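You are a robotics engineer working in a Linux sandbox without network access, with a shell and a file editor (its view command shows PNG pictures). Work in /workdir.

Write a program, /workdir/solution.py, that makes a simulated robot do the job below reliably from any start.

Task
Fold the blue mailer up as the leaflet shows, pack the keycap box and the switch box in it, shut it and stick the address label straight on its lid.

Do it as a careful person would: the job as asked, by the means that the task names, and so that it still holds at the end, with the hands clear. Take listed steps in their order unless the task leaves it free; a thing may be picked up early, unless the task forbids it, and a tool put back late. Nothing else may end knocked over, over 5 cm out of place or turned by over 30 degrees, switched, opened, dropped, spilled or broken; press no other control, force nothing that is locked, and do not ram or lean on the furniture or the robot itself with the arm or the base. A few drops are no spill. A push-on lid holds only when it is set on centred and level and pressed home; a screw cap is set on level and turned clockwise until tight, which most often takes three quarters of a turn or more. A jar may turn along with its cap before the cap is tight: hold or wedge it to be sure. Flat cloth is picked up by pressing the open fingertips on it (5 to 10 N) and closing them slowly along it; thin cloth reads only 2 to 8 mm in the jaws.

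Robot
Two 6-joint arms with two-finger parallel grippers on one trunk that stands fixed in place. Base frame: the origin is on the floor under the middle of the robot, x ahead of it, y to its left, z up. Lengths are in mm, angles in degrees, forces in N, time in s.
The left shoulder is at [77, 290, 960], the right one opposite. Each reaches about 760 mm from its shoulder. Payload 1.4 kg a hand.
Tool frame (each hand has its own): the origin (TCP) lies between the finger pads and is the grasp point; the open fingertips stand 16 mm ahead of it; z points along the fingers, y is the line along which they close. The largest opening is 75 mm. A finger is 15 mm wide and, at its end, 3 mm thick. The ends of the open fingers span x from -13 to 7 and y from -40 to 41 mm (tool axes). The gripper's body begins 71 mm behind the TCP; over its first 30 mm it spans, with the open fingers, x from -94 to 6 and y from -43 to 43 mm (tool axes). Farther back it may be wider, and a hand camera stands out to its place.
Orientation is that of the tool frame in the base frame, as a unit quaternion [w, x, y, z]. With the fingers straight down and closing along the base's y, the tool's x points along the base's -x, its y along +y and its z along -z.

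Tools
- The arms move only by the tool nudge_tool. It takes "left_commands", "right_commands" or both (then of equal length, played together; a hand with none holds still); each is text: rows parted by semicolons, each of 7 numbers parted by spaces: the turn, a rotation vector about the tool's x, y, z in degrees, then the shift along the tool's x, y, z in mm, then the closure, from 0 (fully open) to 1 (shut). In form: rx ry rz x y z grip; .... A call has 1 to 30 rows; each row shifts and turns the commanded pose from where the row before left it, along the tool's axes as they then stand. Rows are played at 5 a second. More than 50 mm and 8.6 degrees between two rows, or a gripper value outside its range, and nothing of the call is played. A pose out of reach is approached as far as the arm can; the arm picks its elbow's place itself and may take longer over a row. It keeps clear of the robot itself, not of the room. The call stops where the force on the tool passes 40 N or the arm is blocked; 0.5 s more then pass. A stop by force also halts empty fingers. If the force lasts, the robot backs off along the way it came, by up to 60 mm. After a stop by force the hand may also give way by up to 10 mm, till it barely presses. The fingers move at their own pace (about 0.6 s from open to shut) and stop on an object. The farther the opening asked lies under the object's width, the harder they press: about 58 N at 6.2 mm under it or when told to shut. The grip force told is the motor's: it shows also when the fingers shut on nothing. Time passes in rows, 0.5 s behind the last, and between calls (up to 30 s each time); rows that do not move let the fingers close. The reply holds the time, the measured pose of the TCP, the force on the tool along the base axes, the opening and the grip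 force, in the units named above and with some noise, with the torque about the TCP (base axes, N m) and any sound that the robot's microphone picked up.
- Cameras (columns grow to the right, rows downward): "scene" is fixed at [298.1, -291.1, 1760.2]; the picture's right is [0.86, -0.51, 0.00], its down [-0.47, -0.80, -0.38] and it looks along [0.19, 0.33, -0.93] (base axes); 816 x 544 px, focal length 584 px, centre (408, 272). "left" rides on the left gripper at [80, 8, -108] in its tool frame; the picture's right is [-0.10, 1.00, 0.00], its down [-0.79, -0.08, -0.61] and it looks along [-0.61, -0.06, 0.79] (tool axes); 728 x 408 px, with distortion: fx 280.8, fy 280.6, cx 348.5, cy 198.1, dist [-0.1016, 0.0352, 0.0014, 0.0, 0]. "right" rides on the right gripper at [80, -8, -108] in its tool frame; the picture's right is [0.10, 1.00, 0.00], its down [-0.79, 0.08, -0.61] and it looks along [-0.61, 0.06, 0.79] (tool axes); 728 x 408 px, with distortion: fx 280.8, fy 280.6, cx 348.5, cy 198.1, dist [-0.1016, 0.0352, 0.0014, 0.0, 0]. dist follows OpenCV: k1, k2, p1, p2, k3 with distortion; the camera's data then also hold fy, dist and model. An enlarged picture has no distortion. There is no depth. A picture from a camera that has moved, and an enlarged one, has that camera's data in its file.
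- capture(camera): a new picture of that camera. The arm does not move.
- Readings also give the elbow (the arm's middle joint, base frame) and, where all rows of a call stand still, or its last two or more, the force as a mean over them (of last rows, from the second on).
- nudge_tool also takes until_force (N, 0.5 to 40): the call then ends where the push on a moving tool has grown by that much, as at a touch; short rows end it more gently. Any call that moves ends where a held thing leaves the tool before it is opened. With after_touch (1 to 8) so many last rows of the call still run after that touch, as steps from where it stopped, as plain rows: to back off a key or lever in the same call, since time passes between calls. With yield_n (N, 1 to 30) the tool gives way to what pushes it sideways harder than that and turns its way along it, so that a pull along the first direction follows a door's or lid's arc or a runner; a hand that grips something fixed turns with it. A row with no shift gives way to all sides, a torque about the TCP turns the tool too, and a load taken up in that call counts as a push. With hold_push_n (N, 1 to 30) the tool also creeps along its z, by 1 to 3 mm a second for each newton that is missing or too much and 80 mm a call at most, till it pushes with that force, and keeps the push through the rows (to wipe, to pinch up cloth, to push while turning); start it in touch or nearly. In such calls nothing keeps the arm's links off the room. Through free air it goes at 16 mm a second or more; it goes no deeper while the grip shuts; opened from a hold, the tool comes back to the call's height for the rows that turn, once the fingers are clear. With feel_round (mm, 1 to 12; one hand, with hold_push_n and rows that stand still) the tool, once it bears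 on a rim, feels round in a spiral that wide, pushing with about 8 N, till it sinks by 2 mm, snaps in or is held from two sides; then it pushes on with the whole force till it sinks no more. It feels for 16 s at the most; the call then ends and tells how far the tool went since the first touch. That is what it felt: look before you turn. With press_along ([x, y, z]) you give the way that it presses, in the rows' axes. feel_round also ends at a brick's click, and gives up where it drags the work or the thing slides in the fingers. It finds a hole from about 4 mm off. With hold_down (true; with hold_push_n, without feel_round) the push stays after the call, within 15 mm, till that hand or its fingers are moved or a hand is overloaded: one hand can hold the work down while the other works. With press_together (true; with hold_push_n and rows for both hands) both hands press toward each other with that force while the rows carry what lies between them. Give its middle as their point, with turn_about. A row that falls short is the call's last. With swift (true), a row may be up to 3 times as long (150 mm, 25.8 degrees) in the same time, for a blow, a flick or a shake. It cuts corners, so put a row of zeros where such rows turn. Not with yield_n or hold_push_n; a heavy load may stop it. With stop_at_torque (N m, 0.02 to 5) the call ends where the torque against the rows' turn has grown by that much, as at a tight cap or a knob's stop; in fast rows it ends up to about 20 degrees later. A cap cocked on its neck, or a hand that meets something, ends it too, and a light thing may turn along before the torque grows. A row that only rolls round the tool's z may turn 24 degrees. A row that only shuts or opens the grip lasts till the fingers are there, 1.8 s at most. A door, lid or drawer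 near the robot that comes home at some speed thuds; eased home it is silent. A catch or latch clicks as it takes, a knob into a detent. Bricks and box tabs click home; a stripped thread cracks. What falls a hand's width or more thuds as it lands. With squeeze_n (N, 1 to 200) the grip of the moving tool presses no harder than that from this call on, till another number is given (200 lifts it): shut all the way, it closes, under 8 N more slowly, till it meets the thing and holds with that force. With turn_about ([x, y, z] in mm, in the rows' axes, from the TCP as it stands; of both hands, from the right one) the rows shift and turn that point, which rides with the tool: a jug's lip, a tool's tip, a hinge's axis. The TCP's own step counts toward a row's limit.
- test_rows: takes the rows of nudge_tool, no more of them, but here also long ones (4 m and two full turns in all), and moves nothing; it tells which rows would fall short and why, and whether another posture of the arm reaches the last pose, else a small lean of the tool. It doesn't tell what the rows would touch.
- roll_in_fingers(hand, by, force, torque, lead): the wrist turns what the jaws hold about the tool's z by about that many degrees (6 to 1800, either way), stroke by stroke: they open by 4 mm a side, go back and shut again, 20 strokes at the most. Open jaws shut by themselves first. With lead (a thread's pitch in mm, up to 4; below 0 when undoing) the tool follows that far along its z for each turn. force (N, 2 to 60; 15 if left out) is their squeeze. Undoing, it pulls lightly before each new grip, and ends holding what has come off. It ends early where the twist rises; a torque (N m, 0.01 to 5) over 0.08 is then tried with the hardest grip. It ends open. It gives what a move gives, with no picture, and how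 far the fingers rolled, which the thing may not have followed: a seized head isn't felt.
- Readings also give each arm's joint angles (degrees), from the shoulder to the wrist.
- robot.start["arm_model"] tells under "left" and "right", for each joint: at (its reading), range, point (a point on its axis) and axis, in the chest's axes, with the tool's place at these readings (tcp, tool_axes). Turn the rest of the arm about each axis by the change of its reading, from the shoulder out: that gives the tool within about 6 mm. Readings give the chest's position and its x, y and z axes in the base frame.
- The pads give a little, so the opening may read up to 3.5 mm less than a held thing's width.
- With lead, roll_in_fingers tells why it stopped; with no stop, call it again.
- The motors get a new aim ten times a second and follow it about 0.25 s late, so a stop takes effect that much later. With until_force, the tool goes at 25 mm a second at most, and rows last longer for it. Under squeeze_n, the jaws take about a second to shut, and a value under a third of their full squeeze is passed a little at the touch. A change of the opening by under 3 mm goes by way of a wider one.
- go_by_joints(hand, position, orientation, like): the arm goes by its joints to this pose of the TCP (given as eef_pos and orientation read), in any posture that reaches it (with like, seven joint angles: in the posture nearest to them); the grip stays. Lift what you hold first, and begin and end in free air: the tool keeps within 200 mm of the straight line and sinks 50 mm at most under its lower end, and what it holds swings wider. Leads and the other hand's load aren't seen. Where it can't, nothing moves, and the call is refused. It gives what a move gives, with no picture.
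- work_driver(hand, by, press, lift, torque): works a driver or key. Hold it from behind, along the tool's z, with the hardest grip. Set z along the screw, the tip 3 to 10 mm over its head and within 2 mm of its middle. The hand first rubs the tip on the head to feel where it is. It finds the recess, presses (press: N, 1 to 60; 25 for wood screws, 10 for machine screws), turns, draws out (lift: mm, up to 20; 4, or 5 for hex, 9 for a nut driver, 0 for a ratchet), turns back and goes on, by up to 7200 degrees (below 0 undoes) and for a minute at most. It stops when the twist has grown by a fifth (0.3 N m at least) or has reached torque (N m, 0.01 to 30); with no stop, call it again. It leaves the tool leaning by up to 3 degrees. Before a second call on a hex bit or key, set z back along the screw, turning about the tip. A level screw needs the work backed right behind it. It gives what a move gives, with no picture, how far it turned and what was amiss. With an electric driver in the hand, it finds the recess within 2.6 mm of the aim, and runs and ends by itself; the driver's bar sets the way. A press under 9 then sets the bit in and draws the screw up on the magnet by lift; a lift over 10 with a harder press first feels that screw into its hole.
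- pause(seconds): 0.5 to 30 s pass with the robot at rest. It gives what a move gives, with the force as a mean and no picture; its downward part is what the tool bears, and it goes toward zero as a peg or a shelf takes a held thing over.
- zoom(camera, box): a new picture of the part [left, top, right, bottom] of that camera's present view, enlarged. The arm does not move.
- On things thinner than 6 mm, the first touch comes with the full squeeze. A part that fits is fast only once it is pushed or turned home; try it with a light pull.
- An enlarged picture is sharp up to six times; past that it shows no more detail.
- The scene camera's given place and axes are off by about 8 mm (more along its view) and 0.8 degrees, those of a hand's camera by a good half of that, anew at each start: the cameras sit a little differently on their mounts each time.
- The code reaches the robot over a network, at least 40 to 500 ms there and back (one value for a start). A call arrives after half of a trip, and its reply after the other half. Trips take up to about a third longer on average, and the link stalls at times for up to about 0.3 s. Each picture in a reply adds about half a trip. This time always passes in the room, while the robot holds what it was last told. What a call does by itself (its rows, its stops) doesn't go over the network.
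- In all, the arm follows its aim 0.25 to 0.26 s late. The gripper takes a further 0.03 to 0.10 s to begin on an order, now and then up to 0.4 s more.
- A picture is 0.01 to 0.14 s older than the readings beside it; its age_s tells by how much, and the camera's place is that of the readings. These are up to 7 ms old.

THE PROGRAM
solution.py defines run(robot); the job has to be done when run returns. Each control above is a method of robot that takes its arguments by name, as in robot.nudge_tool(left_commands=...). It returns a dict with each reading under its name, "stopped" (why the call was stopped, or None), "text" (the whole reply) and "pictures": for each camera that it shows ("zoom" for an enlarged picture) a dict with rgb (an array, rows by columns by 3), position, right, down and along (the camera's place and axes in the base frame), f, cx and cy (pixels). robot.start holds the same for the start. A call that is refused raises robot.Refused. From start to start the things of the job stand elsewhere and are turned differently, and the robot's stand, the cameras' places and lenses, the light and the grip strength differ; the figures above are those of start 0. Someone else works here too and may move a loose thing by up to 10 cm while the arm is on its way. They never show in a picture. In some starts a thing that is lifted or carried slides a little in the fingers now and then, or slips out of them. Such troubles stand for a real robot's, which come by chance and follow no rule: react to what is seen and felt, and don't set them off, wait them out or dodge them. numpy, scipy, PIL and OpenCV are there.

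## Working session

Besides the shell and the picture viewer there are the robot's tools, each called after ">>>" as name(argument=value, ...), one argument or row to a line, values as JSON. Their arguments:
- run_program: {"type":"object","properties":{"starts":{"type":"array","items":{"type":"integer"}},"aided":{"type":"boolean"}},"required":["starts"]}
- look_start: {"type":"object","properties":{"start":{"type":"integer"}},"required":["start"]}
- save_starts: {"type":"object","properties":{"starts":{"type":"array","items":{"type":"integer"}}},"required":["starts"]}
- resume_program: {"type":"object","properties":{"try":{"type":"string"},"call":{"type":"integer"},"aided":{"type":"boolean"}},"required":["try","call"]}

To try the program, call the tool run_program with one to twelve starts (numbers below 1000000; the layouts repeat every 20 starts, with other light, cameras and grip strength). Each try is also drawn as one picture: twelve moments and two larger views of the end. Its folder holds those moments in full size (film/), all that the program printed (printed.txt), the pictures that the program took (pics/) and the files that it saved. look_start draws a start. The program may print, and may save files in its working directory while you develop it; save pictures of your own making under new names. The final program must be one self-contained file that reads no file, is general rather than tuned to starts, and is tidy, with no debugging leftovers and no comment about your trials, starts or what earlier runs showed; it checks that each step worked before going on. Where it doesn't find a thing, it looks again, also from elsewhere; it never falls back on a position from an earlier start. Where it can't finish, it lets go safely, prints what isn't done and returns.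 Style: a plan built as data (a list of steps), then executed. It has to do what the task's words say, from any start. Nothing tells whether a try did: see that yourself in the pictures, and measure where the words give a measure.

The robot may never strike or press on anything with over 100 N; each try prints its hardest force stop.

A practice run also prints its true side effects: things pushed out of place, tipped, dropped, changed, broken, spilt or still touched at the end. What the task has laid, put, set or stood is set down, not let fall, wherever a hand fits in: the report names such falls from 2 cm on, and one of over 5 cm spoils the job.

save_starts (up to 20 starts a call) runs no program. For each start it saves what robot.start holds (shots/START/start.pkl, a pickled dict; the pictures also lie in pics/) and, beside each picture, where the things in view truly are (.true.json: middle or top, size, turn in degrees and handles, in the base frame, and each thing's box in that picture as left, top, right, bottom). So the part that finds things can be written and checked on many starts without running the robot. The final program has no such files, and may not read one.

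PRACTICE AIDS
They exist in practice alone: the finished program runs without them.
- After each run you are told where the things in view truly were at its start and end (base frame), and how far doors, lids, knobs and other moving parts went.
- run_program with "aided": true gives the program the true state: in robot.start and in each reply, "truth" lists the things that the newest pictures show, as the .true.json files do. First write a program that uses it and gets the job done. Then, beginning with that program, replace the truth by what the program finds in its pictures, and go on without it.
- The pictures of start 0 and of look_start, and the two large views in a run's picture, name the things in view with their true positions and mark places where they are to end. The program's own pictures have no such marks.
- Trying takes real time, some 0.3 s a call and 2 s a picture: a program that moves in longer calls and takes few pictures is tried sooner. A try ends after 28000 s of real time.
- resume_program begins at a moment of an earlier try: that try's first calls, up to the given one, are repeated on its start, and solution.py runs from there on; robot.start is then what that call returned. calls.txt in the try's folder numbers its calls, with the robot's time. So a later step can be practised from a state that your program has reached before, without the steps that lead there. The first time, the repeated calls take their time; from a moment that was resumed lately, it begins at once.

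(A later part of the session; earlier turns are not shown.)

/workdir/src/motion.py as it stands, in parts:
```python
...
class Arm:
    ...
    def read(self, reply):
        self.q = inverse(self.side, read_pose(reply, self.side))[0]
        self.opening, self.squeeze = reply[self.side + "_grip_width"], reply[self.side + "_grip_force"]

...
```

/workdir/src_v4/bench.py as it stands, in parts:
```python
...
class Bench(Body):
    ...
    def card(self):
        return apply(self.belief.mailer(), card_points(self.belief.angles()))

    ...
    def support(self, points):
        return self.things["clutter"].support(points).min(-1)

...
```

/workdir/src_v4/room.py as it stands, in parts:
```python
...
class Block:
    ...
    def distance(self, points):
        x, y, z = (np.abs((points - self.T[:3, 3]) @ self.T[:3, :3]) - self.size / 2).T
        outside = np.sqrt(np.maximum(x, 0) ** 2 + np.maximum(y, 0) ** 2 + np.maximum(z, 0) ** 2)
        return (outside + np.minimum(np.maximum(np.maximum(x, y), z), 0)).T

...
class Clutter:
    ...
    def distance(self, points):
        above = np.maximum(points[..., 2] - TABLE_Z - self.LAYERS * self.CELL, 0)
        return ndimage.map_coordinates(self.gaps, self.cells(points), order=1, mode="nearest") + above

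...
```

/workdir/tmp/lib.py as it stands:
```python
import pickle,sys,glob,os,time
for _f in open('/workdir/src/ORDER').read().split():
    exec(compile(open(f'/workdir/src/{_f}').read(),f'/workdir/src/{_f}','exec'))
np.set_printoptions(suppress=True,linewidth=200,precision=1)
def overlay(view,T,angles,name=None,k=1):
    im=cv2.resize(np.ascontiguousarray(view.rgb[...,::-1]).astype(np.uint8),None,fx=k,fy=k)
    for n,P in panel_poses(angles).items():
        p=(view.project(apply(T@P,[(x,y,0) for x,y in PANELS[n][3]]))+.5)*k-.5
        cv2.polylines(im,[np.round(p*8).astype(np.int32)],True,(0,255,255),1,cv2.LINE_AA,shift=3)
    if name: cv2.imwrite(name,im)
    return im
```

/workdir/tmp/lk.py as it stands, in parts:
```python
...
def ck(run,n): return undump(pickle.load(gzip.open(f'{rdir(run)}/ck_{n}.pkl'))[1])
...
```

```bash
cd /workdir && cat src/room.py src/find.py
```

```text
# ---------------------------------------------------------------- keeping clear

class Block:
    """A box-shaped thing: the pose of its middle and its size."""

    def __init__(self, T, size):
        self.T, self.size = T, np.asarray(size, float)

    def distance(self, points):
        x, y, z = (np.abs((points - self.T[:3, 3]) @ self.T[:3, :3]) - self.size / 2).T
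        outside = np.sqrt(np.maximum(x, 0) ** 2 + np.maximum(y, 0) ** 2 + np.maximum(z, 0) ** 2)
        return (outside + np.minimum(np.maximum(np.maximum(x, y), z), 0)).T

    def corners(self):
        return apply(self.T, cuboid(self.size) + self.size / 2 * Z)

    def balls(self):
        """Balls that cover a flat block."""
        x, y = self.size[:2] / 2 - 7
        return np.array([(*apply(self.T, (u, v, 0)), 13.0) for u in np.linspace(-x, x, 3) for v in np.linspace(-y, y, 5)])


TABLE = Block(pose(p=(500, 0, TABLE_Z - 100)), (2000, 2000, 200))
TRUNK = [Block(pose(p=(0, 0, 840)), (322, 800, 120)), Block(pose(p=(-40, 0, 1300)), (90, 90, 900))]


class Clutter:
    """The table's top, and all on it that isn't bare wood, as high as one picture allows it to be.

    Where the picture doesn't show the table, low things may lie.
    """

    HALF, CELL, LAYERS = 85, 8.0, 32

    def __init__(self, view, camera, panels, things):
        known = panels + things
        self.frame = standing(WORKSPACE, 0)
        planes = [inv(camera) @ self.frame @ pose(p=(0, 0, layer * self.CELL)) for layer in range(self.LAYERS)]
        image, shown = plan_view(view, planes[0], self.HALF, self.CELL)
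        wood = cv2.morphologyEx((is_wood(image) & (chroma(image)[0] < -0.3) & shown).astype(np.uint8), cv2.MORPH_OPEN, np.ones((3, 3)))
        _, blobs, stats, _ = cv2.connectedComponentsWithStats(wood)
        top = np.zeros_like(wood)
        bare = cv2.findNonZero(wood * (stats[blobs, cv2.CC_STAT_AREA] > 100)).reshape(-1, 2)
        cv2.fillConvexPoly(top, cv2.convexHull(np.int32(np.r_[bare, self.cells(np.concatenate(panels[:1] + things))[:0:-1].T + 0.5])), 1)
        self.inland = (ndimage.distance_transform_edt(top) - ndimage.distance_transform_edt(1 - top)) * self.CELL
        for points in known:
            outline = cv2.convexHull(np.int32(view.project(apply(inv(camera), points))))
            cv2.drawContours(view.open, [outline], 0, 0, -1)
            cv2.drawContours(view.open, [outline], 0, 0, 9)
        layers = [plan_view(view, plane, self.HALF, self.CELL) for plane in planes]
        filled = np.logical_and.accumulate([~is_wood(image) & (shown | (layer > 0)) for layer, (image, shown) in enumerate(layers)])
        image, shown = plan_view(view, planes[0], 4 * self.HALF, self.CELL / 4)
        thin = cv2.morphologyEx(np.uint8(~is_wood(image) & shown), cv2.MORPH_OPEN, np.ones((2, 2)))
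        filled[0] |= cv2.dilate(thin, np.ones((4, 4)))[::4, ::4] > 0
        filled &= self.inland > 20
        unseen = np.uint8(~layers[0][1])
        for points in known:
            outline = cv2.convexHull(np.int32(self.cells(points)[:0:-1].T))
            for thickness in (-1, 15):
                cv2.drawContours(unseen, [outline], 0, 0, thickness)
        filled[:2] |= cv2.dilate(unseen, np.ones((5, 5))) > 0
        self.gaps = (ndimage.distance_transform_edt(~filled) - 0.5) * self.CELL

    def cells(self, points):
        return np.moveaxis(apply(inv(self.frame), points)[..., ::-1] / self.CELL + (0, self.HALF, self.HALF), -1, 0)

    def distance(self, points):
        above = np.maximum(points[..., 2] - TABLE_Z - self.LAYERS * self.CELL, 0)
        return ndimage.map_coordinates(self.gaps, self.cells(points), order=1, mode="nearest") + above

    def support(self, points):
        """How far inside the table's edge points lie."""
        return ndimage.map_coordinates(self.inland, self.cells(points)[1:], order=1, mode="nearest")


def panel_blocks(T, angles):
    blocks = []
    for name, P in panel_poses(angles).items():
        low, high = np.min(PANELS[name][3], 0), np.max(PANELS[name][3], 0)
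        blocks.append(Block(T @ P @ pose(p=(*(low + high) / 2, 0)), (*(high - low), CARD)))
    return blocks


def make_hand():
    """Balls that fill the hand: x, y, z, radius, and the way they move as the jaws open."""
    finger = [(2, -6, 2, 2), (10, -14, 2, 3), (19, -22, 2.5, 4), (28, -30, 3.3, 4), (37, -38, 5, 4), (47, -47, 7.5, 4), (64, -88, 11.5, 5)]
    balls = [(x, s * r, 16 - back, r, s) for back, end, r, count in finger for x in np.linspace(end + r, 6 - r, count) for s in (-1, 1)]
    balls += [(x, y, z, 14, 0) for x in (-82, -57, -31, -6) for y in (-31, 0, 31) for z in (-72, -90)]
    balls += [(x, 0, -104, 10, 0) for x in (20, 40, 60)] + [(81, 0, -109, 21, 0)] + [(-44, 0, z, 31, 0) for z in (-115, -140, -166)]
    return np.array(balls, float)


HAND = make_hand()
BULKY = (HAND[:, 4] == 0).sum() + 10    # so many of an arm's last balls are not in its fingers
NO_LOAD = np.zeros((0, 4))


def arm_balls(side, q, opening, load=NO_LOAD):
    """The balls (x, y, z, radius) that fill a hand, its load, its wrist and its forearm."""
    T, at, along = forward(side, q)
    fore, out = (at[3] - at[2]) / 252, along[4] * SIGN[side]
    hand_balls = apply(T, np.concatenate([load[:, :3], HAND[:, :3] + HAND[:, 4:] * Y * opening / 2]))
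    wrist = [at[3], at[4] + 61 * out, at[3] + 0.18 * (at[4] - at[3]) + 36 * out]
    backward = 0.14 * cross(fore, along[2]) - fore
    middles = np.concatenate([hand_balls, np.stack(wrist + [at[3] + back * backward for back in range(40, 221, 30)], -2)], -2)
    radii = np.concatenate([load[:, 3], HAND[:, 3], [54, 37, 34] + [35] * 7])
    return np.concatenate([middles, radii[:, None] + 0 * middles[..., :1]], -1)


def shading_balls(side, q, opening):
    """Balls that cover all of an arm, as a camera sees it."""
    at = forward(side, q)[1]
    links = [(*(a + s * (b - a)), r) for a, b, r in ((at[1], at[2], 62), (at[2], at[3], 50)) for s in np.linspace(0, 1, 6)]
    return np.r_[arm_balls(side, q, opening) + (0, 0, 0, 5), links]


def shaded(eye, points, balls):
    """Whether balls hide each point from an eye."""
    rays, middles = points - eye, balls[:, :3] - eye
    along = rays @ middles.T / np.linalg.norm(rays, axis=1, keepdims=True)
    return ((middles ** 2).sum(1) - along ** 2 < balls[:, 3] ** 2).any(1)


def clearance(balls, blocks, other=None):
    """The least gap from an arm's balls to the blocks and to the other arm's balls."""
    middles, radii = balls[..., :3], balls[..., 3]
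    gaps = [(block.distance(middles) - radii).min(-1) for block in blocks]
    if other is not None:
        gaps.append(((cdist(middles.reshape(-1, 3), other[:, :3]) - other[:, 3]).min(-1).reshape(radii.shape) - radii).min(-1) - 10)
    return np.min(gaps, 0)


def arm_gap(balls, others):
    """The least gap between two arms, but for their fingers."""
    a, b = balls[..., -BULKY:, :3], others[..., -BULKY:, :3]
    squares = (a * a).sum(-1)[..., None] + (b * b).sum(-1)[..., None, :] - 2 * a @ b.swapaxes(-1, -2)
    return (np.sqrt(np.abs(squares)) - balls[..., -BULKY:, 3:] - others[..., None, -BULKY:, 3]).min((-1, -2))


def route(side, start, end, openings, load, blocks, other):
    """Joint angles to pass on a clear way from start to end; None if no such way is found."""
    def gaps(q):
        """The least gap to each block and to the other arm, over a stack of joint angles."""
        balls = np.concatenate([arm_balls(side, q, opening, load) for opening in openings])
        return np.array([clearance(balls, [block]).min() for block in blocks] + [clearance(balls, [], other).min()])

    def clear(a, b):
        return (gaps(np.linspace(a, b, int(np.abs(b - a).max() / 2.5) + 2)) > least).all()

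    at_ends = gaps(np.array([start, end]))
    least = np.minimum(at_ends, at_ends.min().clip(5, 18)) - 3
    if clear(start, end):
        return [end]
    random = np.random.default_rng(0)
    trees = [[start]], [[end]]
    for attempt in range(400):
        grown, far = trees[attempt % 2], trees[1 - attempt % 2]
        branch, spread = grown[random.integers(len(grown))], min(25 + attempt, 90)
        T = blend(forward(side, branch[-1])[0], forward(side, far[0][0])[0], max(0, random.uniform(-0.5, 0.6)))
        shift = spread * (random.normal(size=3) * 0.8 + (-0.2, 0.5 * SIGN[side], 0.9))
        q, margin = inverse(side, pose(p=shift) @ T @ pose(rot(random.normal(size=3) * spread / 8)))
        if margin < 5 or (gaps(q[None]) < least + 8).any() or not clear(branch[-1], q):
            continue
        grown.append(branch + [q])
        for meeting in sorted(far, key=lambda way: np.abs(way[-1] - q).max() + 15 * len(way))[:3]:
            if clear(q, meeting[-1]):
                return (grown[-1] + meeting[::-1])[::1 - 2 * (attempt % 2)][1:]
    return None


# ---------------------------------------------------------------- finding things

BOXES = {"keycap box": ((46, 86, 17), is_teal), "switch box": ((42, 76, 17), is_orange)}
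LABEL = (56, 80)
FEEDER = (120, 118, 75)
LABEL_TO_FEEDER = 43.0
WORKSPACE = (440.0, 10.0, -90.0)
TABLE_Z = 740.0


def standing(site, height=CARD / 2):
    """The level pose over the table at a site (x, y and yaw), or at each of a stack of sites."""
    site = np.asarray(site, float)
    return pose(Rotation.from_rotvec(np.radians(site * Z)).as_matrix(), site * (1, 1, 0) + (TABLE_Z + height) * Z)


def site_of(T):
    return np.array([T[0, 3], T[1, 3], np.degrees(np.arctan2(T[1, 0], T[0, 0]))])


def rectangle(width, depth, y=0.0, z=0.0):
    return np.array([(-1, -1, 0), (1, -1, 0), (1, 1, 0), (-1, 1, 0)]) * (width / 2, depth / 2, 0) + (0, y, z)


def cuboid(size):
    """The corners of a box that hangs below its frame's origin."""
    return np.r_[rectangle(*size[:2]), rectangle(*size[:2], z=-size[2])]


def plan_view(view, T, half, cell):
    """The picture redrawn on the xy plane of a pose in the camera (rows along y, columns along x), and where it is open."""
    y, x = np.mgrid[-half:half + 1, -half:half + 1] * cell
    points = apply(T, np.stack([x, y, 0 * x], -1))
    pixels = view.project(points)
    pixels[points[..., 2] < 0.45 * np.linalg.norm(points, axis=-1)] = -10
    return view.sample(pixels), view.shows(pixels)


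def white_balance(view):
    """The gains that give the table its standard colour in a camera's pictures."""
    image, shown = plan_view(view, inv(view.told) @ standing(WORKSPACE), 55, 5.0)
    wood = image[shown & is_wood(image)]
    return WOOD / np.median(wood, 0) if len(wood) > 100 else np.ones(3)


def search(view, camera, guess, evidence, shapes, span, turns, cell, rim, ground=None):
    """Slide and turn a thing in the plane of a guessed pose till it best matches the picture.

    evidence(rgb) is above 0 on the thing and below 0 off it; it is weighed on the shapes and on a rim or ground round them.
    Gives the pose and the match, which is 1 at best.
    """
    eye = apply(inv(guess), camera[:3, 3])

    def seen(shape, turn):
        points = shape @ rot((0, 0, turn)).T
        return (eye + (points - eye) * eye[2] / (eye[2] - points[:, 2:]))[:, :2] / cell

    everything = np.concatenate(shapes + ([] if ground is None else [ground]))
    width, slack = int(rim / cell + 0.5), int(span / cell)
    size = int(max(np.abs(seen(everything, turn)).max() for turn in turns)) + width + 1
    image, shown = plan_view(view, inv(camera) @ guess, size + slack, cell)
    weights = (evidence(image) * shown).astype(np.float32)
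    best = (-np.inf,)
    for turn in turns:
        inside = np.zeros((2 * size + 1, 2 * size + 1), np.float32)
        for shape in shapes:
            cv2.fillConvexPoly(inside, cv2.convexHull(np.int32((seen(shape, turn) + size) * 16)), 1.0, shift=4)
        around = cv2.dilate(inside, np.ones((2 * width + 1, 2 * width + 1)))
        if ground is not None:
            cv2.fillConvexPoly(around, np.int32(seen(ground, turn) + size), 1.0)
        around = np.maximum(around - inside, 0)
        match = cv2.matchTemplate(weights, (inside / inside.sum() - around / around.sum()) / 2, cv2.TM_CCORR)
        row, column = np.unravel_index(match.argmax(), match.shape)
        best = max(best, (match.max(), (column - slack) * cell, (row - slack) * cell, turn))
    return guess @ pose(rot((0, 0, best[3])), (best[1], best[2], 0)), best[0]


def refine(view, camera, guess, evidence, shapes):
    return search(view, camera, guess, evidence, shapes, 10, np.arange(-7, 8), 0.7, 5)


def find_mailer(view, camera, guess, angles, span, turns):
    shapes = [apply(P, EDGES[name][0]) for name, P in panel_poses(angles).items()]
    return search(view, camera, guess, lambda rgb: 1.0 * is_blue(rgb) - is_wood(rgb), shapes, span, turns, 5.0, 15)


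def find_box(view, camera, guess, name, span):
    """The pose of a box's top and the match."""
    size, coloured = BOXES[name]

    def evidence(rgb):
        mask = coloured(rgb).astype(np.uint8)
        for contour in cv2.findContours(mask, cv2.RETR_EXTERNAL, cv2.CHAIN_APPROX_SIMPLE)[0]:
            cv2.fillConvexPoly(mask, cv2.convexHull(contour), 1)
        return 2.0 * mask - 1

    rough = search(view, camera, guess, evidence, [cuboid(size)], span, np.arange(-90, 90, 7.5), 3.0, 9)[0]
    return refine(view, camera, rough, evidence, [cuboid(size)])


def find_label(view, camera, guess, span, turns, on_feeder=False):
    """The pose of the label and the match."""
    ground = rectangle(*FEEDER[:2], y=LABEL_TO_FEEDER) if on_feeder else None

    def paper(rgb):
        return np.where(is_white(rgb), 1.0, np.where(is_wood(rgb), -0.5, -1.0))

    def shine(rgb):
        return np.log(cv2.morphologyEx(rgb.min(-1), cv2.MORPH_CLOSE, np.ones((7, 7))) / WOOD[2] + 0.5)

    rough, match = search(view, camera, guess, paper, [rectangle(*LABEL)], span, turns, 3.0, 9, ground)
    return refine(view, camera, rough, lambda rgb: shine(rgb) - 0.5, [rectangle(*LABEL)])[0], match


def find_fingertip(view, near, up):
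    """The pixel of a dark fingertip's apex in front of blue card, near a guess; None if it isn't plain."""
    scale = view.focal[0] / 150
    across = np.array([-up[1], up[0]])
    along, aside = np.arange(-22, 14, 0.1), np.arange(-18, 18, 0.1)
    pixels = near + scale * (along[:, None, None] * up + aside[None, :, None] * across)
    patch = cv2.GaussianBlur(view.sample(pixels), (0, 0), 1.5)
    blueness = patch[..., 2] - patch[..., 0]
    finger = chroma(patch)[0] < 0.62 * np.median(chroma(patch[-100:])[0])
    _, blobs = cv2.connectedComponents(cv2.morphologyEx(finger.astype(np.uint8), cv2.MORPH_OPEN, np.ones((7, 7))))
    roots = blobs[0][blobs[0] > 0]
    if not len(roots) or np.median(blueness[-100:]) < 15:
        return None
    rows, columns = np.nonzero(blobs == np.bincount(roots).argmax())
    end = rows > rows.max() - 15
    if rows.max() > len(along) - 10 or np.ptp(columns[end]) > 50:
        return None
    return pixels[rows.max(), int(round(columns[end].mean()))]
```

```bash
cd /workdir && sed -n '457,464p' runs/119_start23/calls.txt | cut -c1-150; grep "^##" runs/119_start23/log.txt | cut -c1-60 | head -6; cat tmp/lk.py; RAW=1 W=816 C=2 python3 tmp/lk.py 119_23:459,460,461,462,-1; ls runs/119_start23/pics | tail -5
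```

```text
457 929.5 s capture
458 933.1 s nudge_tool
459 935.4 s nudge_tool
460 935.6 s capture
461 942.0 s nudge_tool
462 942.9 s nudge_tool
463 943.8 s nudge_tool
464 948.4 s nudge_tool
## 0 find the mailer call 0 t 0 cpu 0
## 1 calibrate the left arm call 4 t 3.0 cpu 1
## 2 calibrate the right arm call 18 t 25.4 cpu 2
## 3 find the boxes and the label call 32 t 44.9 cpu 3
## 4 bend the front wall's edge up call 48 t 69.7 cpu 9
## 5 raise the front wall call 167 t 310.1 cpu 21
# python3 tmp/lk.py run:call[,call..] ...  -> tmp/a.png  (belief before in yellow, after refit in green; RAW=1 none)
exec(open('/workdir/tmp/lib.py').read());import gzip
CLS={k:globals()[k] for k in('Block','Clutter','Job','Arm','Aim','Belief','View','Fit')}
def undump(o):
    if isinstance(o,tuple) and len(o)==3 and isinstance(o[0],str) and o[0]=='@':
        c=CLS[o[1]];x=c.__new__(c);x.__dict__.update({k:undump(v) for k,v in o[2].items()});return x
    if isinstance(o,dict): return {k:undump(v) for k,v in o.items()}
    if isinstance(o,list): return [undump(v) for v in o]
    return o
def rdir(run): a,b=run.split('_');return f'/workdir/runs/{int(a):03d}_start{b}'
def ck(run,n): return undump(pickle.load(gzip.open(f'{rdir(run)}/ck_{n}.pkl'))[1])
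def looks(run):
    d=rdir(run);f=open(d+'/looks.pkl','rb');out=[]
    while True:
        try: out.append(pickle.load(f))
        except Exception: break
    pics=sorted(p for p in glob.glob(d+'/pics/*.png') if not os.path.basename(p).startswith('000'))[-len(out):]
    res={}
    for e,p in zip(out,pics): e['file']=p;res[e['n']]=e
    return res
def get(e):
    v=undump(e['view']);v.rgb=(cv2.imread(e['file'])[...,::-1]*e['gain']).astype(np.float32);v.open=cv2.imdecode(e['open'],0)
    return v,undump(e['belief'])
def draw(im,v,B,col):
    T=inv(B.camera(v)())@B.mailer()
    for n,P in panel_poses(B.angles()).items():
        p=v.project(apply(T@P,[(x,y,0) for x,y in PANELS[n][3]]));cv2.polylines(im,[np.round(p*8).astype(np.int32)],True,col,1,cv2.LINE_AA,shift=3)
def montage(ims,w=520,cols=3):
    h=int(w*.6);ims=[cv2.resize(i,(w,h),interpolation=cv2.INTER_AREA) for i in ims];cols=min(cols,len(ims))
    while len(ims)%cols: ims.append(ims[0]*0)
    cv2.imwrite('/workdir/tmp/a.png',np.vstack([np.hstack(ims[i:i+cols]) for i in range(0,len(ims),cols)]))
if __name__=='__main__' and sys.argv[0].endswith('lk.py'):
    ims=[]
    for a in sys.argv[1:]:
        run,calls=a.split(':');E=looks(run);K=list(E)
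        for c in calls.split(','):
            ks=[K[int(c)]] if c[0]=='-' else [k for k in K if int(c.split('-')[0])<=k<=int(c.split('-')[-1])]
            for k in ks:
                v,B=get(E[k]);im=np.ascontiguousarray(v.rgb[...,::-1].clip(0,255)).astype(np.uint8)
                if not os.environ.get('RAW'):
                    im[v.open==0]//=2;draw(im,v,B,(0,255,255))
                    if os.environ.get('FIT') and B.see_mailer(v): draw(im,v,B,(0,255,0))
                cv2.putText(im,f'{run}:{k}',(5,22),0,.7,(255,255,255),2);ims.append(im)
    montage(ims,int(os.environ.get('W',520)),int(os.environ.get('C',3)))
530_zoom.png
531_scene.json
531_scene.png
533_zoom.json
533_zoom.png
```

View /workdir/runs/119_start23/film.png

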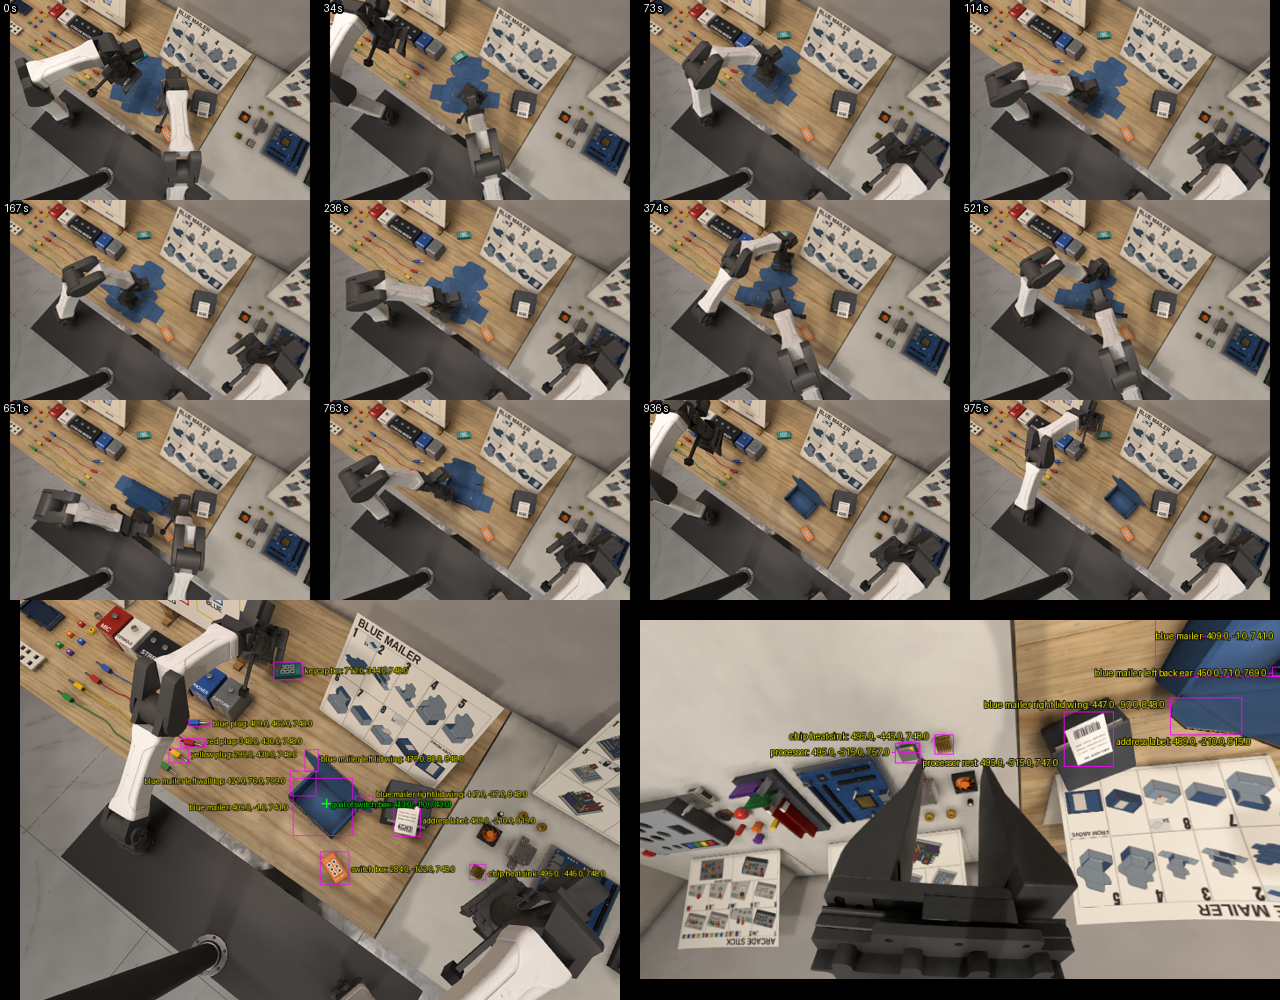

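```bash
cd /workdir && cat > tmp/hm.py <<'EOF'
# python3 tmp/hm.py run:ck ... height maps
exec(open('/workdir/tmp/lk.py').read())
ims=[]
for a in sys.argv[1:]:
    run,n=a.split(':');b=ck(run,int(n));c=b.things['clutter']
    x,y=np.mgrid[1100:0:-4,750:-700:-4]
    H=np.zeros(x.shape)
    for z in range(4,256,8):
        P=np.stack([x,y,0*x+740+z],-1).astype(float)
        H[np.min([t.distance(P) for t in b.things.values()],0)<1]=z
    im=cv2.applyColorMap(np.uint8(H),cv2.COLORMAP_JET);im[H==0]=230;im[(H==0)&(c.support(P)<0)]=180
    px=lambda p:(int((750-p[1])/4),int((1100-p[0])/4))
    for p in b.card(): cv2.circle(im,px(p),1,(0,0,0))
    for g in range(-600,1100,200): cv2.line(im,px((g,750)),px((g,-700)),(120,120,120));cv2.line(im,px((0,g)),px((1100,g)),(120,120,120))
    ims.append(im)
cv2.imwrite('tmp/a.png',np.hstack(ims))
EOF
python3 tmp/hm.py 119_23:13 119_24:13 119_38:13; python3 - <<'EOF'
import cv2,numpy as np
a=cv2.imread('/workdir/tmp/a.png');b=cv2.imread('/workdir/runs/119_start23/pics/531_scene.png');import glob
l=cv2.imread(sorted(glob.glob('/workdir/runs/119_start23/film/*'))[-1]);print(sorted(glob.glob('/workdir/runs/119_start23/film/*'))[-3:])
b=cv2.resize(b,(a.shape[1]//2,363));l=cv2.resize(l,(a.shape[1]-b.shape[1],363))
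cv2.imwrite('/workdir/tmp/a.png',np.vstack([a,np.hstack([b,l])]))
EOF
```

```text
['/workdir/runs/119_start23/film/09_763s.png', '/workdir/runs/119_start23/film/10_936s.png', '/workdir/runs/119_start23/film/11_975s.png']
```

View /workdir/tmp/a.png

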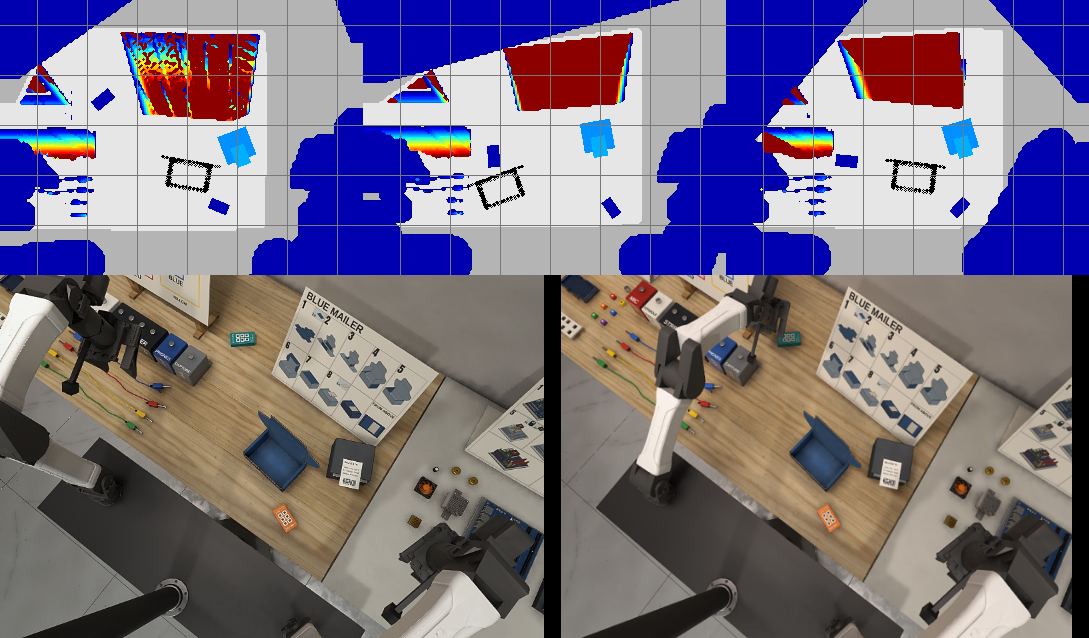

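```bash
cd /workdir && python3 - <<'EOF'
import cv2,numpy as np,glob
F=sorted(glob.glob('runs/119_start23/film/*'));ims=[]
for f in F:
    i=cv2.imread(f);h,w=i.shape[:2];c=cv2.resize(i[int(.08*h):int(.55*h),int(.05*w):int(.5*w)],(330,230));cv2.putText(c,f[-10:-4],(3,18),0,.6,(255,255,255),2);ims.append(c)
cv2.imwrite('tmp/a.png',np.vstack([np.hstack(ims[i:i+4]) for i in(0,4,8)]))
EOF
B=119 TO=5 W=100 SKIP="pinch" ./show 4 23 | awk 'NR%2==0' | head -24
```

```text
=== runs/119_start23
   chose (22,25,'left')
   site 365,130,-94 16
  56 l 107-0 378,164,-92 err -8,-4,-0 
  66 l 107-0 364,162,-92 err -7,-5,-1 
  76 l 104-1 350,160,-91 err -7,-5,-0 
  86 l 107-0 337,157,-90 err -7,-4,-0 
  96 l 108-0 332,155,-90 err -7,-4,-1 front=3/3
  106 l 104-0 323,152,-89 err -6,-4,-0 
   chose (22,25,'left')
   site 350,130,-89 16
  119 l 110-0 339,137,-88 err -7,-5,-1 
  129 l 108-0 334,134,-87 err -7,-4,-0 
  139 l 109-0 332,131,-87 err -7,-4,-0 
  149 l 106-0 319,128,-86 err -6,-3,-0 
  151 l 111-0 319,127,-86 err -6,-4,-0 
  154 s 221-0 339,118,-85 err -7,-4,-0 
  162 l 107-0 342,118,-85 err -8,-4,-0 front=9/9
## 5 raise the front wall call 167 t 310.1 cpu 21
```

View /workdir/tmp/a.png

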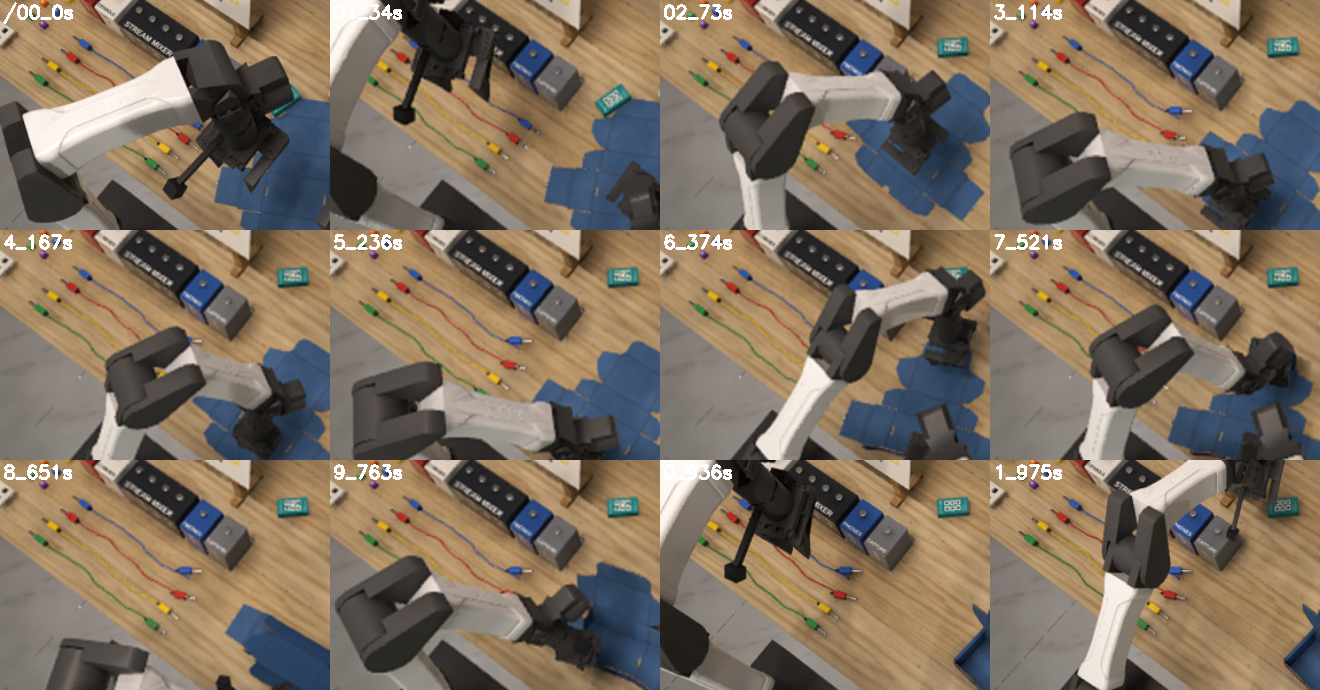

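```bash
cd /workdir && B=119 TO=5 W=100 SKIP="pinch" ./show 3 23 | head -14; for d in runs/119_*; do sed -n '/^## 3 /,/^## 6 /p' $d/log.txt | grep -B1 -A1 "site" | grep -v "^--" | awk '{printf "%s ", ($1=="site")? "->" $2 " =>" : $4} NR%3==0 {printf " | "}'; echo; done | cut -c1-260
```

```text
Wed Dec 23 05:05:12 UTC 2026
=== runs/119_start23
## 3 find the boxes and the label call 32 t 44.9 cpu 3
  40 s UNSEEN 0-308 382,100,-64 err -27,-150,30 
  41 s UNSEEN 6-297 382,100,-64 err -27,-150,30 
  46 s 280-0 401,244,-94 err -8,-6,-0 
  48 l 158-0 401,244,-94 err -8,-6,-0 
## 4 bend the front wall's edge up call 48 t 69.7 cpu 9
   chose (22,25,'left')
  50 l 104-0 401,244,-94 err -8,-6,-0 
   site 365,130,-94 16
  53 s 222-0 378,164,-92 err -8,-5,-0 
  56 l 107-0 378,164,-92 err -8,-4,-0 
  61 l 106-0 372,162,-92 err -7,-6,-0 
437,76,-122 ->425,100,-122 => 428,90,-122  | 390,110,-120 ->425,100,-120 => 404,107,-120  | 396,110,-120 ->425,100,-120 => 410,106,-119  | 391,114,-118 ->425,100,-118 => 406,108,-118  | 396,111,-118 ->425,100,-118 => 412,106,-118  | 394,111,-117 ->425,100,-117
401,244,-94 ->365,130,-94 => 378,164,-92  | 319,152,-89 ->350,130,-89 => 339,137,-88  | 319,127,-86 ->350,115,-86 => 339,118,-85  | 
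333,-43,-59 ->350,-20,-59 => 344,-31,-59  | ->344,-31,-59 => 344,-31,-59 aim  | ->365,55,-86 => 364,53,-85 
399,-90,-68 ->425,-80,-68 => 412,-84,-68  | 400,-87,-69 ->425,-80,-69 => 413,-82,-69  | 402,-84,-70 ->425,-80,-70 => 413,-82,-70  | 406,-84,-70 ->425,-80,-70 => 416,-81,-70  | 403,-83,-71 ->425,-50,-71 => 418,-63,-73  | 403,-65,-74 ->425,-35,-74 => 418,-46,-75
294,105,-69 ->320,115,-69 => 308,111,-68  | 310,111,-69 ->320,115,-69 => 316,113,-69  | ->320,115,-69 => 318,114,-69 ->318,114,-69 =>  | 318,114,-69 
304,48,-89 ->365,70,-89 => 342,61,-89  | 347,59,-89 ->365,70,-89 => 358,63,-89  | 
363,4,-84 ->365,10,-84 => 365,8,-84  | 319,-4,-82 ->350,25,-82 => 334,9,-83  | 344,9,-84 ->365,25,-84 => 355,16,-84  | 
469,63,-105 ->425,70,-105 => 444,70,-105  | 407,75,-103 ->425,70,-103 => 416,71,-103  | 400,72,-103 ->425,70,-103 => 414,70,-103  | 406,71,-102 ->425,70,-102 => 417,69,-102  | 403,71,-102 ->425,70,-102 => 416,69,-102  | 407,71,-101 ->425,70,-101 => 417,70,-101
300,-6,-107 ->350,10,-107 => 328,4,-108  | ->350,10,-108 => 339,9,-108 
389,4,-64 ->410,-35,-64 => 401,-15,-64  | 429,5,-63 ->425,25,-63 => 427,17,-64  | 
379,-30,-99 ->350,-5,-99 => 364,-13,-99  | 
317,27,-71 ->350,40,-71 => 336,34,-71  | 317,26,-71 ->350,40,-71 => 334,32,-70  | 
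```

```bash
cd /workdir && B=119 TO=14 W=150 ./show 13 24 | head -5; for s in 26 32 33 38; do B=119 TO=15 W=170 ./show 13 $s | tail -n +2; done
```

```text
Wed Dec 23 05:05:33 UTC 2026
=== runs/119_start24
## 13 pack the keycap box call 379 t 748.9 cpu 66
TROUBLE 13 Trouble("the keycap box isn't in sight") ['pack:self.sight_box(name)', 'sight_box:raise Trouble(f"the {name} isn\'t in sigh']
  397 s 198-23 349,200,-70 err 3,-2,0 back=90/86 lid=-6/1 tuck=4/1
=== runs/119_start26
## 13 pack the keycap box call 346 t 674.9 cpu 51
     left pinch 355 aim 0,-4,6 is 1,-4,4 lag [ 0.2  0.3  0.2 -0.   0.7  0.1] w 45.7 F -4,0,2
  358 l 109-7 371,102,-92 err -7,-3,-0 back=90/86 RT=83/87
  362 l 170-7 372,105,-94 err -5,-3,0 lid=-3/1 RT=83/87
## 14 pack the switch box call 363 t 698.1 cpu 52
     right pinch 379 aim 0,-4,6 is -0,-4,6 lag [ 0.1 -0.8 -0.1 -0.1  0.1 -0.2] w 46.4 F 2,1,-3
TROUBLE 14 Trouble("the switch box isn't between the jaws") ['pack:self.pick_box(name, side, frame, lean)', 'pick_box:raise Trouble(f"the {name} isn\'t between']
  385 s 170-9 371,104,-94 err -6,-4,0 
     right pinch 391 aim -0,-4,6 is -1,-5,5 lag [-0.1  0.6  0.1 -0.2 -0.1 -0.1] w 45.3 F -0,1,1
  394 r 99-7 371,104,-94 err -6,-4,0 back=90/86 lid=-5/1 RT=83/87
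  398 r 155-13 370,101,-93 err -6,-5,0 lid=-5/1 RT=83/87
## 15 fold the tuck flap over call 399 t 741.4 cpu 54
=== runs/119_start32
## 13 pack the keycap box call 549 t 1040.5 cpu 54
     left pinch 558 aim -0,3,6 is -0,2,5 lag [ 0.2 -1.1  0.8 -0.1  0.1 -0.4] w 45.3 F -3,-0,-1
  561 l 90-8 397,43,-91 err -3,-6,-1 front=83/82 back=90/86
  565 l 171-11 396,49,-93 err -3,-6,-1 lid=-6/1
## 14 pack the switch box call 566 t 1065.2 cpu 55
     right pinch 575 aim -0,-4,6 is -0,-5,6 lag [-0.1 -0.6  0.1 -0.7 -0.1 -0. ] w 46.1 F -3,-1,-0
TROUBLE 14 Trouble("the switch box isn't between the jaws") ['pack:self.pick_box(name, side, frame, lean)', 'pick_box:raise Trouble(f"the {name} isn\'t between']
  581 s 167-12 397,50,-93 err -2,-5,-1 front=78/83 back=90/86 lid=-3
     right pinch 589 aim 0,-4,6 is 2,-5,5 lag [-0.1 -0.2  0.5 -0.9  0.1  0. ] w 41.6 F 2,1,-0
  592 r UNSEEN 83-17 397,50,-93 err -2,-5,-1 front=78/82 back=90/86 lid=-3/1
  596 r 152-12 401,46,-91 err -3,-4,-1 front=81/82 lid=-5/1
## 15 fold the tuck flap over call 597 t 1105.7 cpu 56
=== runs/119_start33
## 13 pack the keycap box call 303 t 639.1 cpu 61
   RESET 305 left [ 0.1  0.3 -0.3 -0.9  0.4  0.3]
     left pinch 320 aim 0,-4,6 is 4,-5,7 lag [-0.1 -0.9  0.3 -0.3 -0.2 -0.1] w 45.8 F -1,2,2
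  323 l UNSEEN 0-174 377,177,-67 err 141,6,6 lid=-3/0 tuck=0/12 RT=83/87 RI=96/92
  324 l UNSEEN 3-177 377,177,-67 err 141,6,6 lid=-3/0 tuck=0/12 RT=83/87 RI=96/92
TROUBLE 13 Trouble("the mailer isn't where it was") ['pack:self.put_box(name, side, way)', 'put_box:self.approach(side, way)', 'approach:raise Trouble("the mailer isn\'t 
  332 s 126-39 241,165,-77 err 8,-0,0 lid=3/1 tuck=0/12
  335 r 46-3 241,165,-77 err 8,-0,0 tuck=0/12 RT=83/87 RI=96/92
     right pinch 340 aim 56,47,109 is 58,44,106 lag [-0.   0.6 -0.1 -0.   0.1 -0.4] w 2.1 F 1,0,0
   site 380,130,-84 16
  342 s 143-38 372,132,-84 err 4,-1,0 lid=6/5 tuck=0/12 RT=83/87 RI=96/92
     left pinch 356 aim 0,3,6 is -1,4,4 lag [0.3 0.5 0.3 0.1 0.3 0.4] w 45.2 F -1,3,1
  359 l 91-5 372,133,-84 err 6,-0,1 lid=6/1 tuck=0/12 RT=83/87
  363 l 156-7 368,136,-86 err 5,-1,1 lid=6/1 tuck=0/12 RT=83/87 RI=96/92
## 14 pack the switch box call 364 t 748.6 cpu 70
     right pinch 373 aim 0,-10,6 is -1,-11,5 lag [ 0.2 -0.5  0.5  0.1  0.1  0.2] w 46.3 F 2,0,-1
TROUBLE 14 Trouble("the switch box isn't between the jaws") ['pack:self.pick_box(name, side, frame, lean)', 'pick_box:raise Trouble(f"the {name} isn\'t between']
  379 s 138-54 369,136,-87 err 6,-1,0 lid=1 tuck=0/12
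     right pinch 394 aim 0,-10,6 is -1,-13,5 lag [ 0.3 -0.4  0.3  0.1  0.5  0.2] w 46.4 F 4,2,-3
TROUBLE 14 Trouble("the switch box isn't between the jaws") ['pack:self.pick_box(name, side, frame, lean)', 'pick_box:raise Trouble(f"the {name} isn\'t between']
  400 s 139-56 369,136,-87 err 6,-1,0 tuck=0/12
     left pinch 408 aim -0,-4,6 is 1,-3,4 lag [ 0.  -1.1  0.3 -0.1 -0.4 -0. ] w 41.9 F -4,4,0
  411 l 110-10 369,136,-87 err 6,-1,0 tuck=0/12 RT=83/87 RI=96/92
  415 l 150-5 369,137,-86 err 6,-1,1 tuck=0/12 RT=83/87 RI=96/92
## 15 fold the tuck flap over call 416 t 822.3 cpu 75
=== runs/119_start38
## 13 pack the keycap box call 400 t 851.0 cpu 50
     left pinch 410 aim 0,3,6 is 5,2,8 lag [ 0.1 -0.7 -0.1 -0.2  0.1 -0.3] w 45.7 F -3,2,1
  413 l 92-4 395,-2,-97 err -4,1,-1 back=90/87 tuck=11/0
  417 l 176-5 393,2,-98 err -4,-0,-1 lid=-4/1 tuck=11/0
## 14 pack the switch box call 418 t 878.5 cpu 50
TROUBLE 14 Trouble("the switch box isn't where it was") ['pack:side, frame, lean = self.grip_for(name, ', 'grip_for:self.slide_box(name, lambda sites: rooms', 'slide_box:
  427 s 189-17 398,4,-97 err 1,2,-0 front=78/82 tuck=-1
     right pinch 448 aim -0,-4,6 is 0,-4,6 lag [-0.   0.3  0.6 -0.5 -0.  -0. ] w 41.9 F -1,-0,3
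  451 r UNSEEN 83-17 398,4,-97 err 1,2,-0 front=78/82 back=90/87
  455 r 144-10 398,2,-95 err -2,3,-0 front=82/82
## 15 fold the tuck flap over call 456 t 940.0 cpu 58
```

```bash
cd /workdir && RAW=1 W=400 C=4 python3 tmp/lk.py 119_24:380-393 119_38:419-424 119_33:306-316
```

```text
(no output)
```

View /workdir/tmp/a.png

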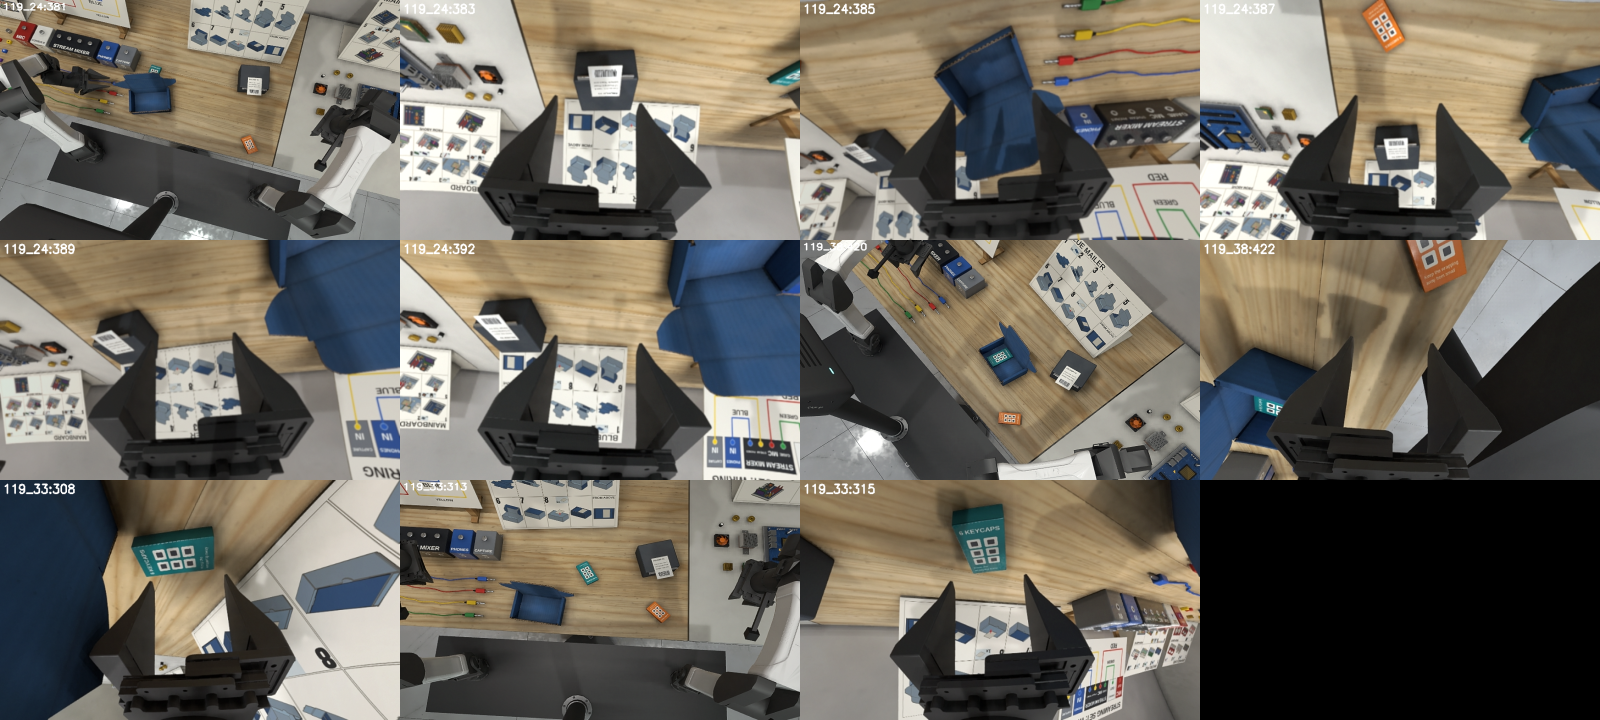

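```bash
cd /workdir && B=119 W=170 SKIP=pinch ./show 16 38; B=119 TO=20 W=170 ./show 19 37; B=119 TO=6 W=230 SKIP=pinch ./show 5 24 | grep -A3 '!'; B=119 TO=11 W=150 SKIP=pinch ./show 9 23
```

```text
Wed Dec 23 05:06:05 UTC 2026
=== runs/119_start38
## 16 fold the right wing in call 481 t 985.8 cpu 60
   chose (57,57)
  483 l 103-0 379,51,-91 err -1,2,0 tuck=54/61
   site 395,55,-98 16
  491 s UNSEEN 122-65 395,55,-98 err 17,0,-0 TILT 5 lid=7/2 tuck=54/63
  494 r UNSEEN 42-48 395,55,-98 err 17,0,-0 TILT 7 front=87/93 back=90/84 lid=7/2 tuck=54/61
TROUBLE 16 Trouble('the flap caught on something') ['fold_wing:self.lead(side, sweep, 70)', 'lead:raise Trouble("the flap caught on someth']
  505 s 159-36 375,61,-104 err 1,1,-0 front=82/86 RW=52
   chose (57,-48)
  507 l 80-28 375,61,-104 err 1,1,-0 front=81/86 lid=6/2 RW=51/25
   site 375,61,-104 16
  514 r 70-1 372,63,-104 err -2,3,-0 TILT 2 front=81/88 RW=51/25
  522 l UNSEEN 122-3 375,61,-104 err -1,1,-0 front=85/86 RW=96/95
  523 s 167-20 377,61,-104 err 1,1,-0 front=82/86 lid=6/2 RW=18/95
  525 l 158-15 375,62,-104 err -1,2,0 front=85/86 RW=94/95
## 17 fold the left wing in call 525 t 1061.3 cpu 67
   chose (57,57)
  528 r 100-0 375,62,-104 err -1,2,-0 lid=4/2
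   site 350,40,-74 16
  535 s 164-7 352,42,-75 err -3,3,-1 
  538 l 72-0 352,42,-75 err -3,3,-1 TILT 2 lid=6/2
  546 r UNSEEN 86-0 357,40,-75 err -1,1,-1 LW=95/94
  548 s 230-17 356,42,-74 err -2,3,-0 tuck=50/51
## 18 shut the lid call 548 t 1100.1 cpu 69
   chose ('left',)
  550 l 52-1 355,42,-74 err -3,3,-0 
  557 l 99-6 363,43,-74 err -1,3,-0 front=89/89 lid=85/92 tuck=93/88
## 19 take the label call 559 t 1134.7 cpu 73
   chose ((110,0,40),('right',-58,10))
  563 l 156-3 363,44,-74 err -1,4,-0 lid=91/92 tuck=88/88
   site 425,70,-74 15
  566 s 71-16 415,63,-73 err -6,2,0 back=90/82 lid=91/101 tuck=88/78
## 20 lay the label on the lid call 577 t 1164.0 cpu 75
TIME
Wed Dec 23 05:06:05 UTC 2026
=== runs/119_start37
## 19 take the label call 417 t 944.9 cpu 82
   chose ((110,0,40),('right',-45,10))
  422 l 175-2 351,53,-72 err -10,-4,-1 front=89/89 lid=91/91 LW=95/95
   site 425,55,-72 16
  425 s UNSEEN 24-2 414,55,-72 err -27,-5,-1 
  427 s UNSEEN 4-43 497,23,-108 err 56,-37,-37 
TROUBLE 19 Trouble("the mailer didn't come along") ['take_label:self.bring(label_work(*self.labelling))', 'bring:self.shift(work, site.place)', 'shift:return move(handle,
  433 s 143-7 430,56,-72 err -11,-4,-1 
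   chose ((110,0,40),('right',-45,10))
     right pinch 442 aim -0,-25,9 is -0,-24,13 lag [ 0.   0.2  0.5 -0.5  0.1  0. ] w 0.2 F 3,1,-0
## 20 lay the label on the lid call 444 t 989.8 cpu 86
   ! 79 ['left hand out of reach, approached as far as the arm can: row 3 (row 3: the arm would meet the other arm; short by 20.0 mm and 0.0 degrees)']
TROUBLE 5 Stopped('the left arm was stopped (out of reach)') ['raise_front:self.stroke(side, [way[-5].but(-4 * Y), ', 'stroke:self.move(side, [aim.placed(self.arms[si', 'move:self.play(side, self.steps(side, aims, s']
   RESET 83 left [ 0.  -0.4 -0.8  0.3  0.1  0.1]
  88 s 277-1 347,-25,-63 err 2,-2,-0 front=84/83
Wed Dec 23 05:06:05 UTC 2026
=== runs/119_start23
## 9 fold the left ears in call 308 t 659.9 cpu 40
  311 r 90-16 388,87,-85 err -8,-3,-0 LFE=0/-11 RFE=0/-11
   site 410,25,-100 16
  318 s 201-6 410,32,-100 err -8,-3,-1 LFE=0/-11 RFE=0/-11
  321 l UNSEEN 56-39 410,32,-100 err -6,2,-1 front=88/88 LFE=0/-11 RFE=0/-11
  326 l UNSEEN 21-24 410,32,-100 err -6,3,-1 LFE=90 RFE=0/-11
  332 r 187-4 409,25,-100 err -7,-3,0 front=85/86 back=65/66 LBE=77/76 RFE=0/-11
  334 r UNSEEN 193-3 411,22,-100 err -5,-6,-0 LBE=72/76 RFE=0/-11
  336 s 326-5 408,25,-100 err -8,-3,-0 
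TROUBLE 9 Trouble('an ear sprang back') ['fold_ears:self.confirm(other, [f"{side} {wall} ear', 'confirm:raise Trouble(complaint)']
  341 s 336-6 408,25,-100 err -8,-3,-0 LBE=76
  343 r 121-22 408,25,-100 err -8,-3,-0 RFE=0/-11
   site 408,25,-100 16
  351 l 59-2 404,22,-101 err -8,-6,-2 front=88/88 RFE=0/-11
  357 r 198-4 406,24,-100 err -7,-4,0 front=85/86 LBE=89/88 RFE=0/-11
## 10 fold the right ears in call 357 t 745.9 cpu 47
  360 l 130-3 406,21,-99 err -7,-7,1 lid=2/4 LFE=86/88 RFE=0/-11
   site 380,130,-76 16
  367 s 223-10 377,131,-77 err -7,-4,-0 RFE=0/-11
  370 r 55-8 377,131,-77 err -4,-7,-1 RFE=0/-11
  375 r 38-2 378,132,-76 err -3,-7,0 RFE=90/94
  381 l 224-0 375,136,-77 err -7,-3,-1 LFE=90 RFE=95/94 RBE=93/92
## 11 fold the left side call 381 t 793.3 cpu 49
```

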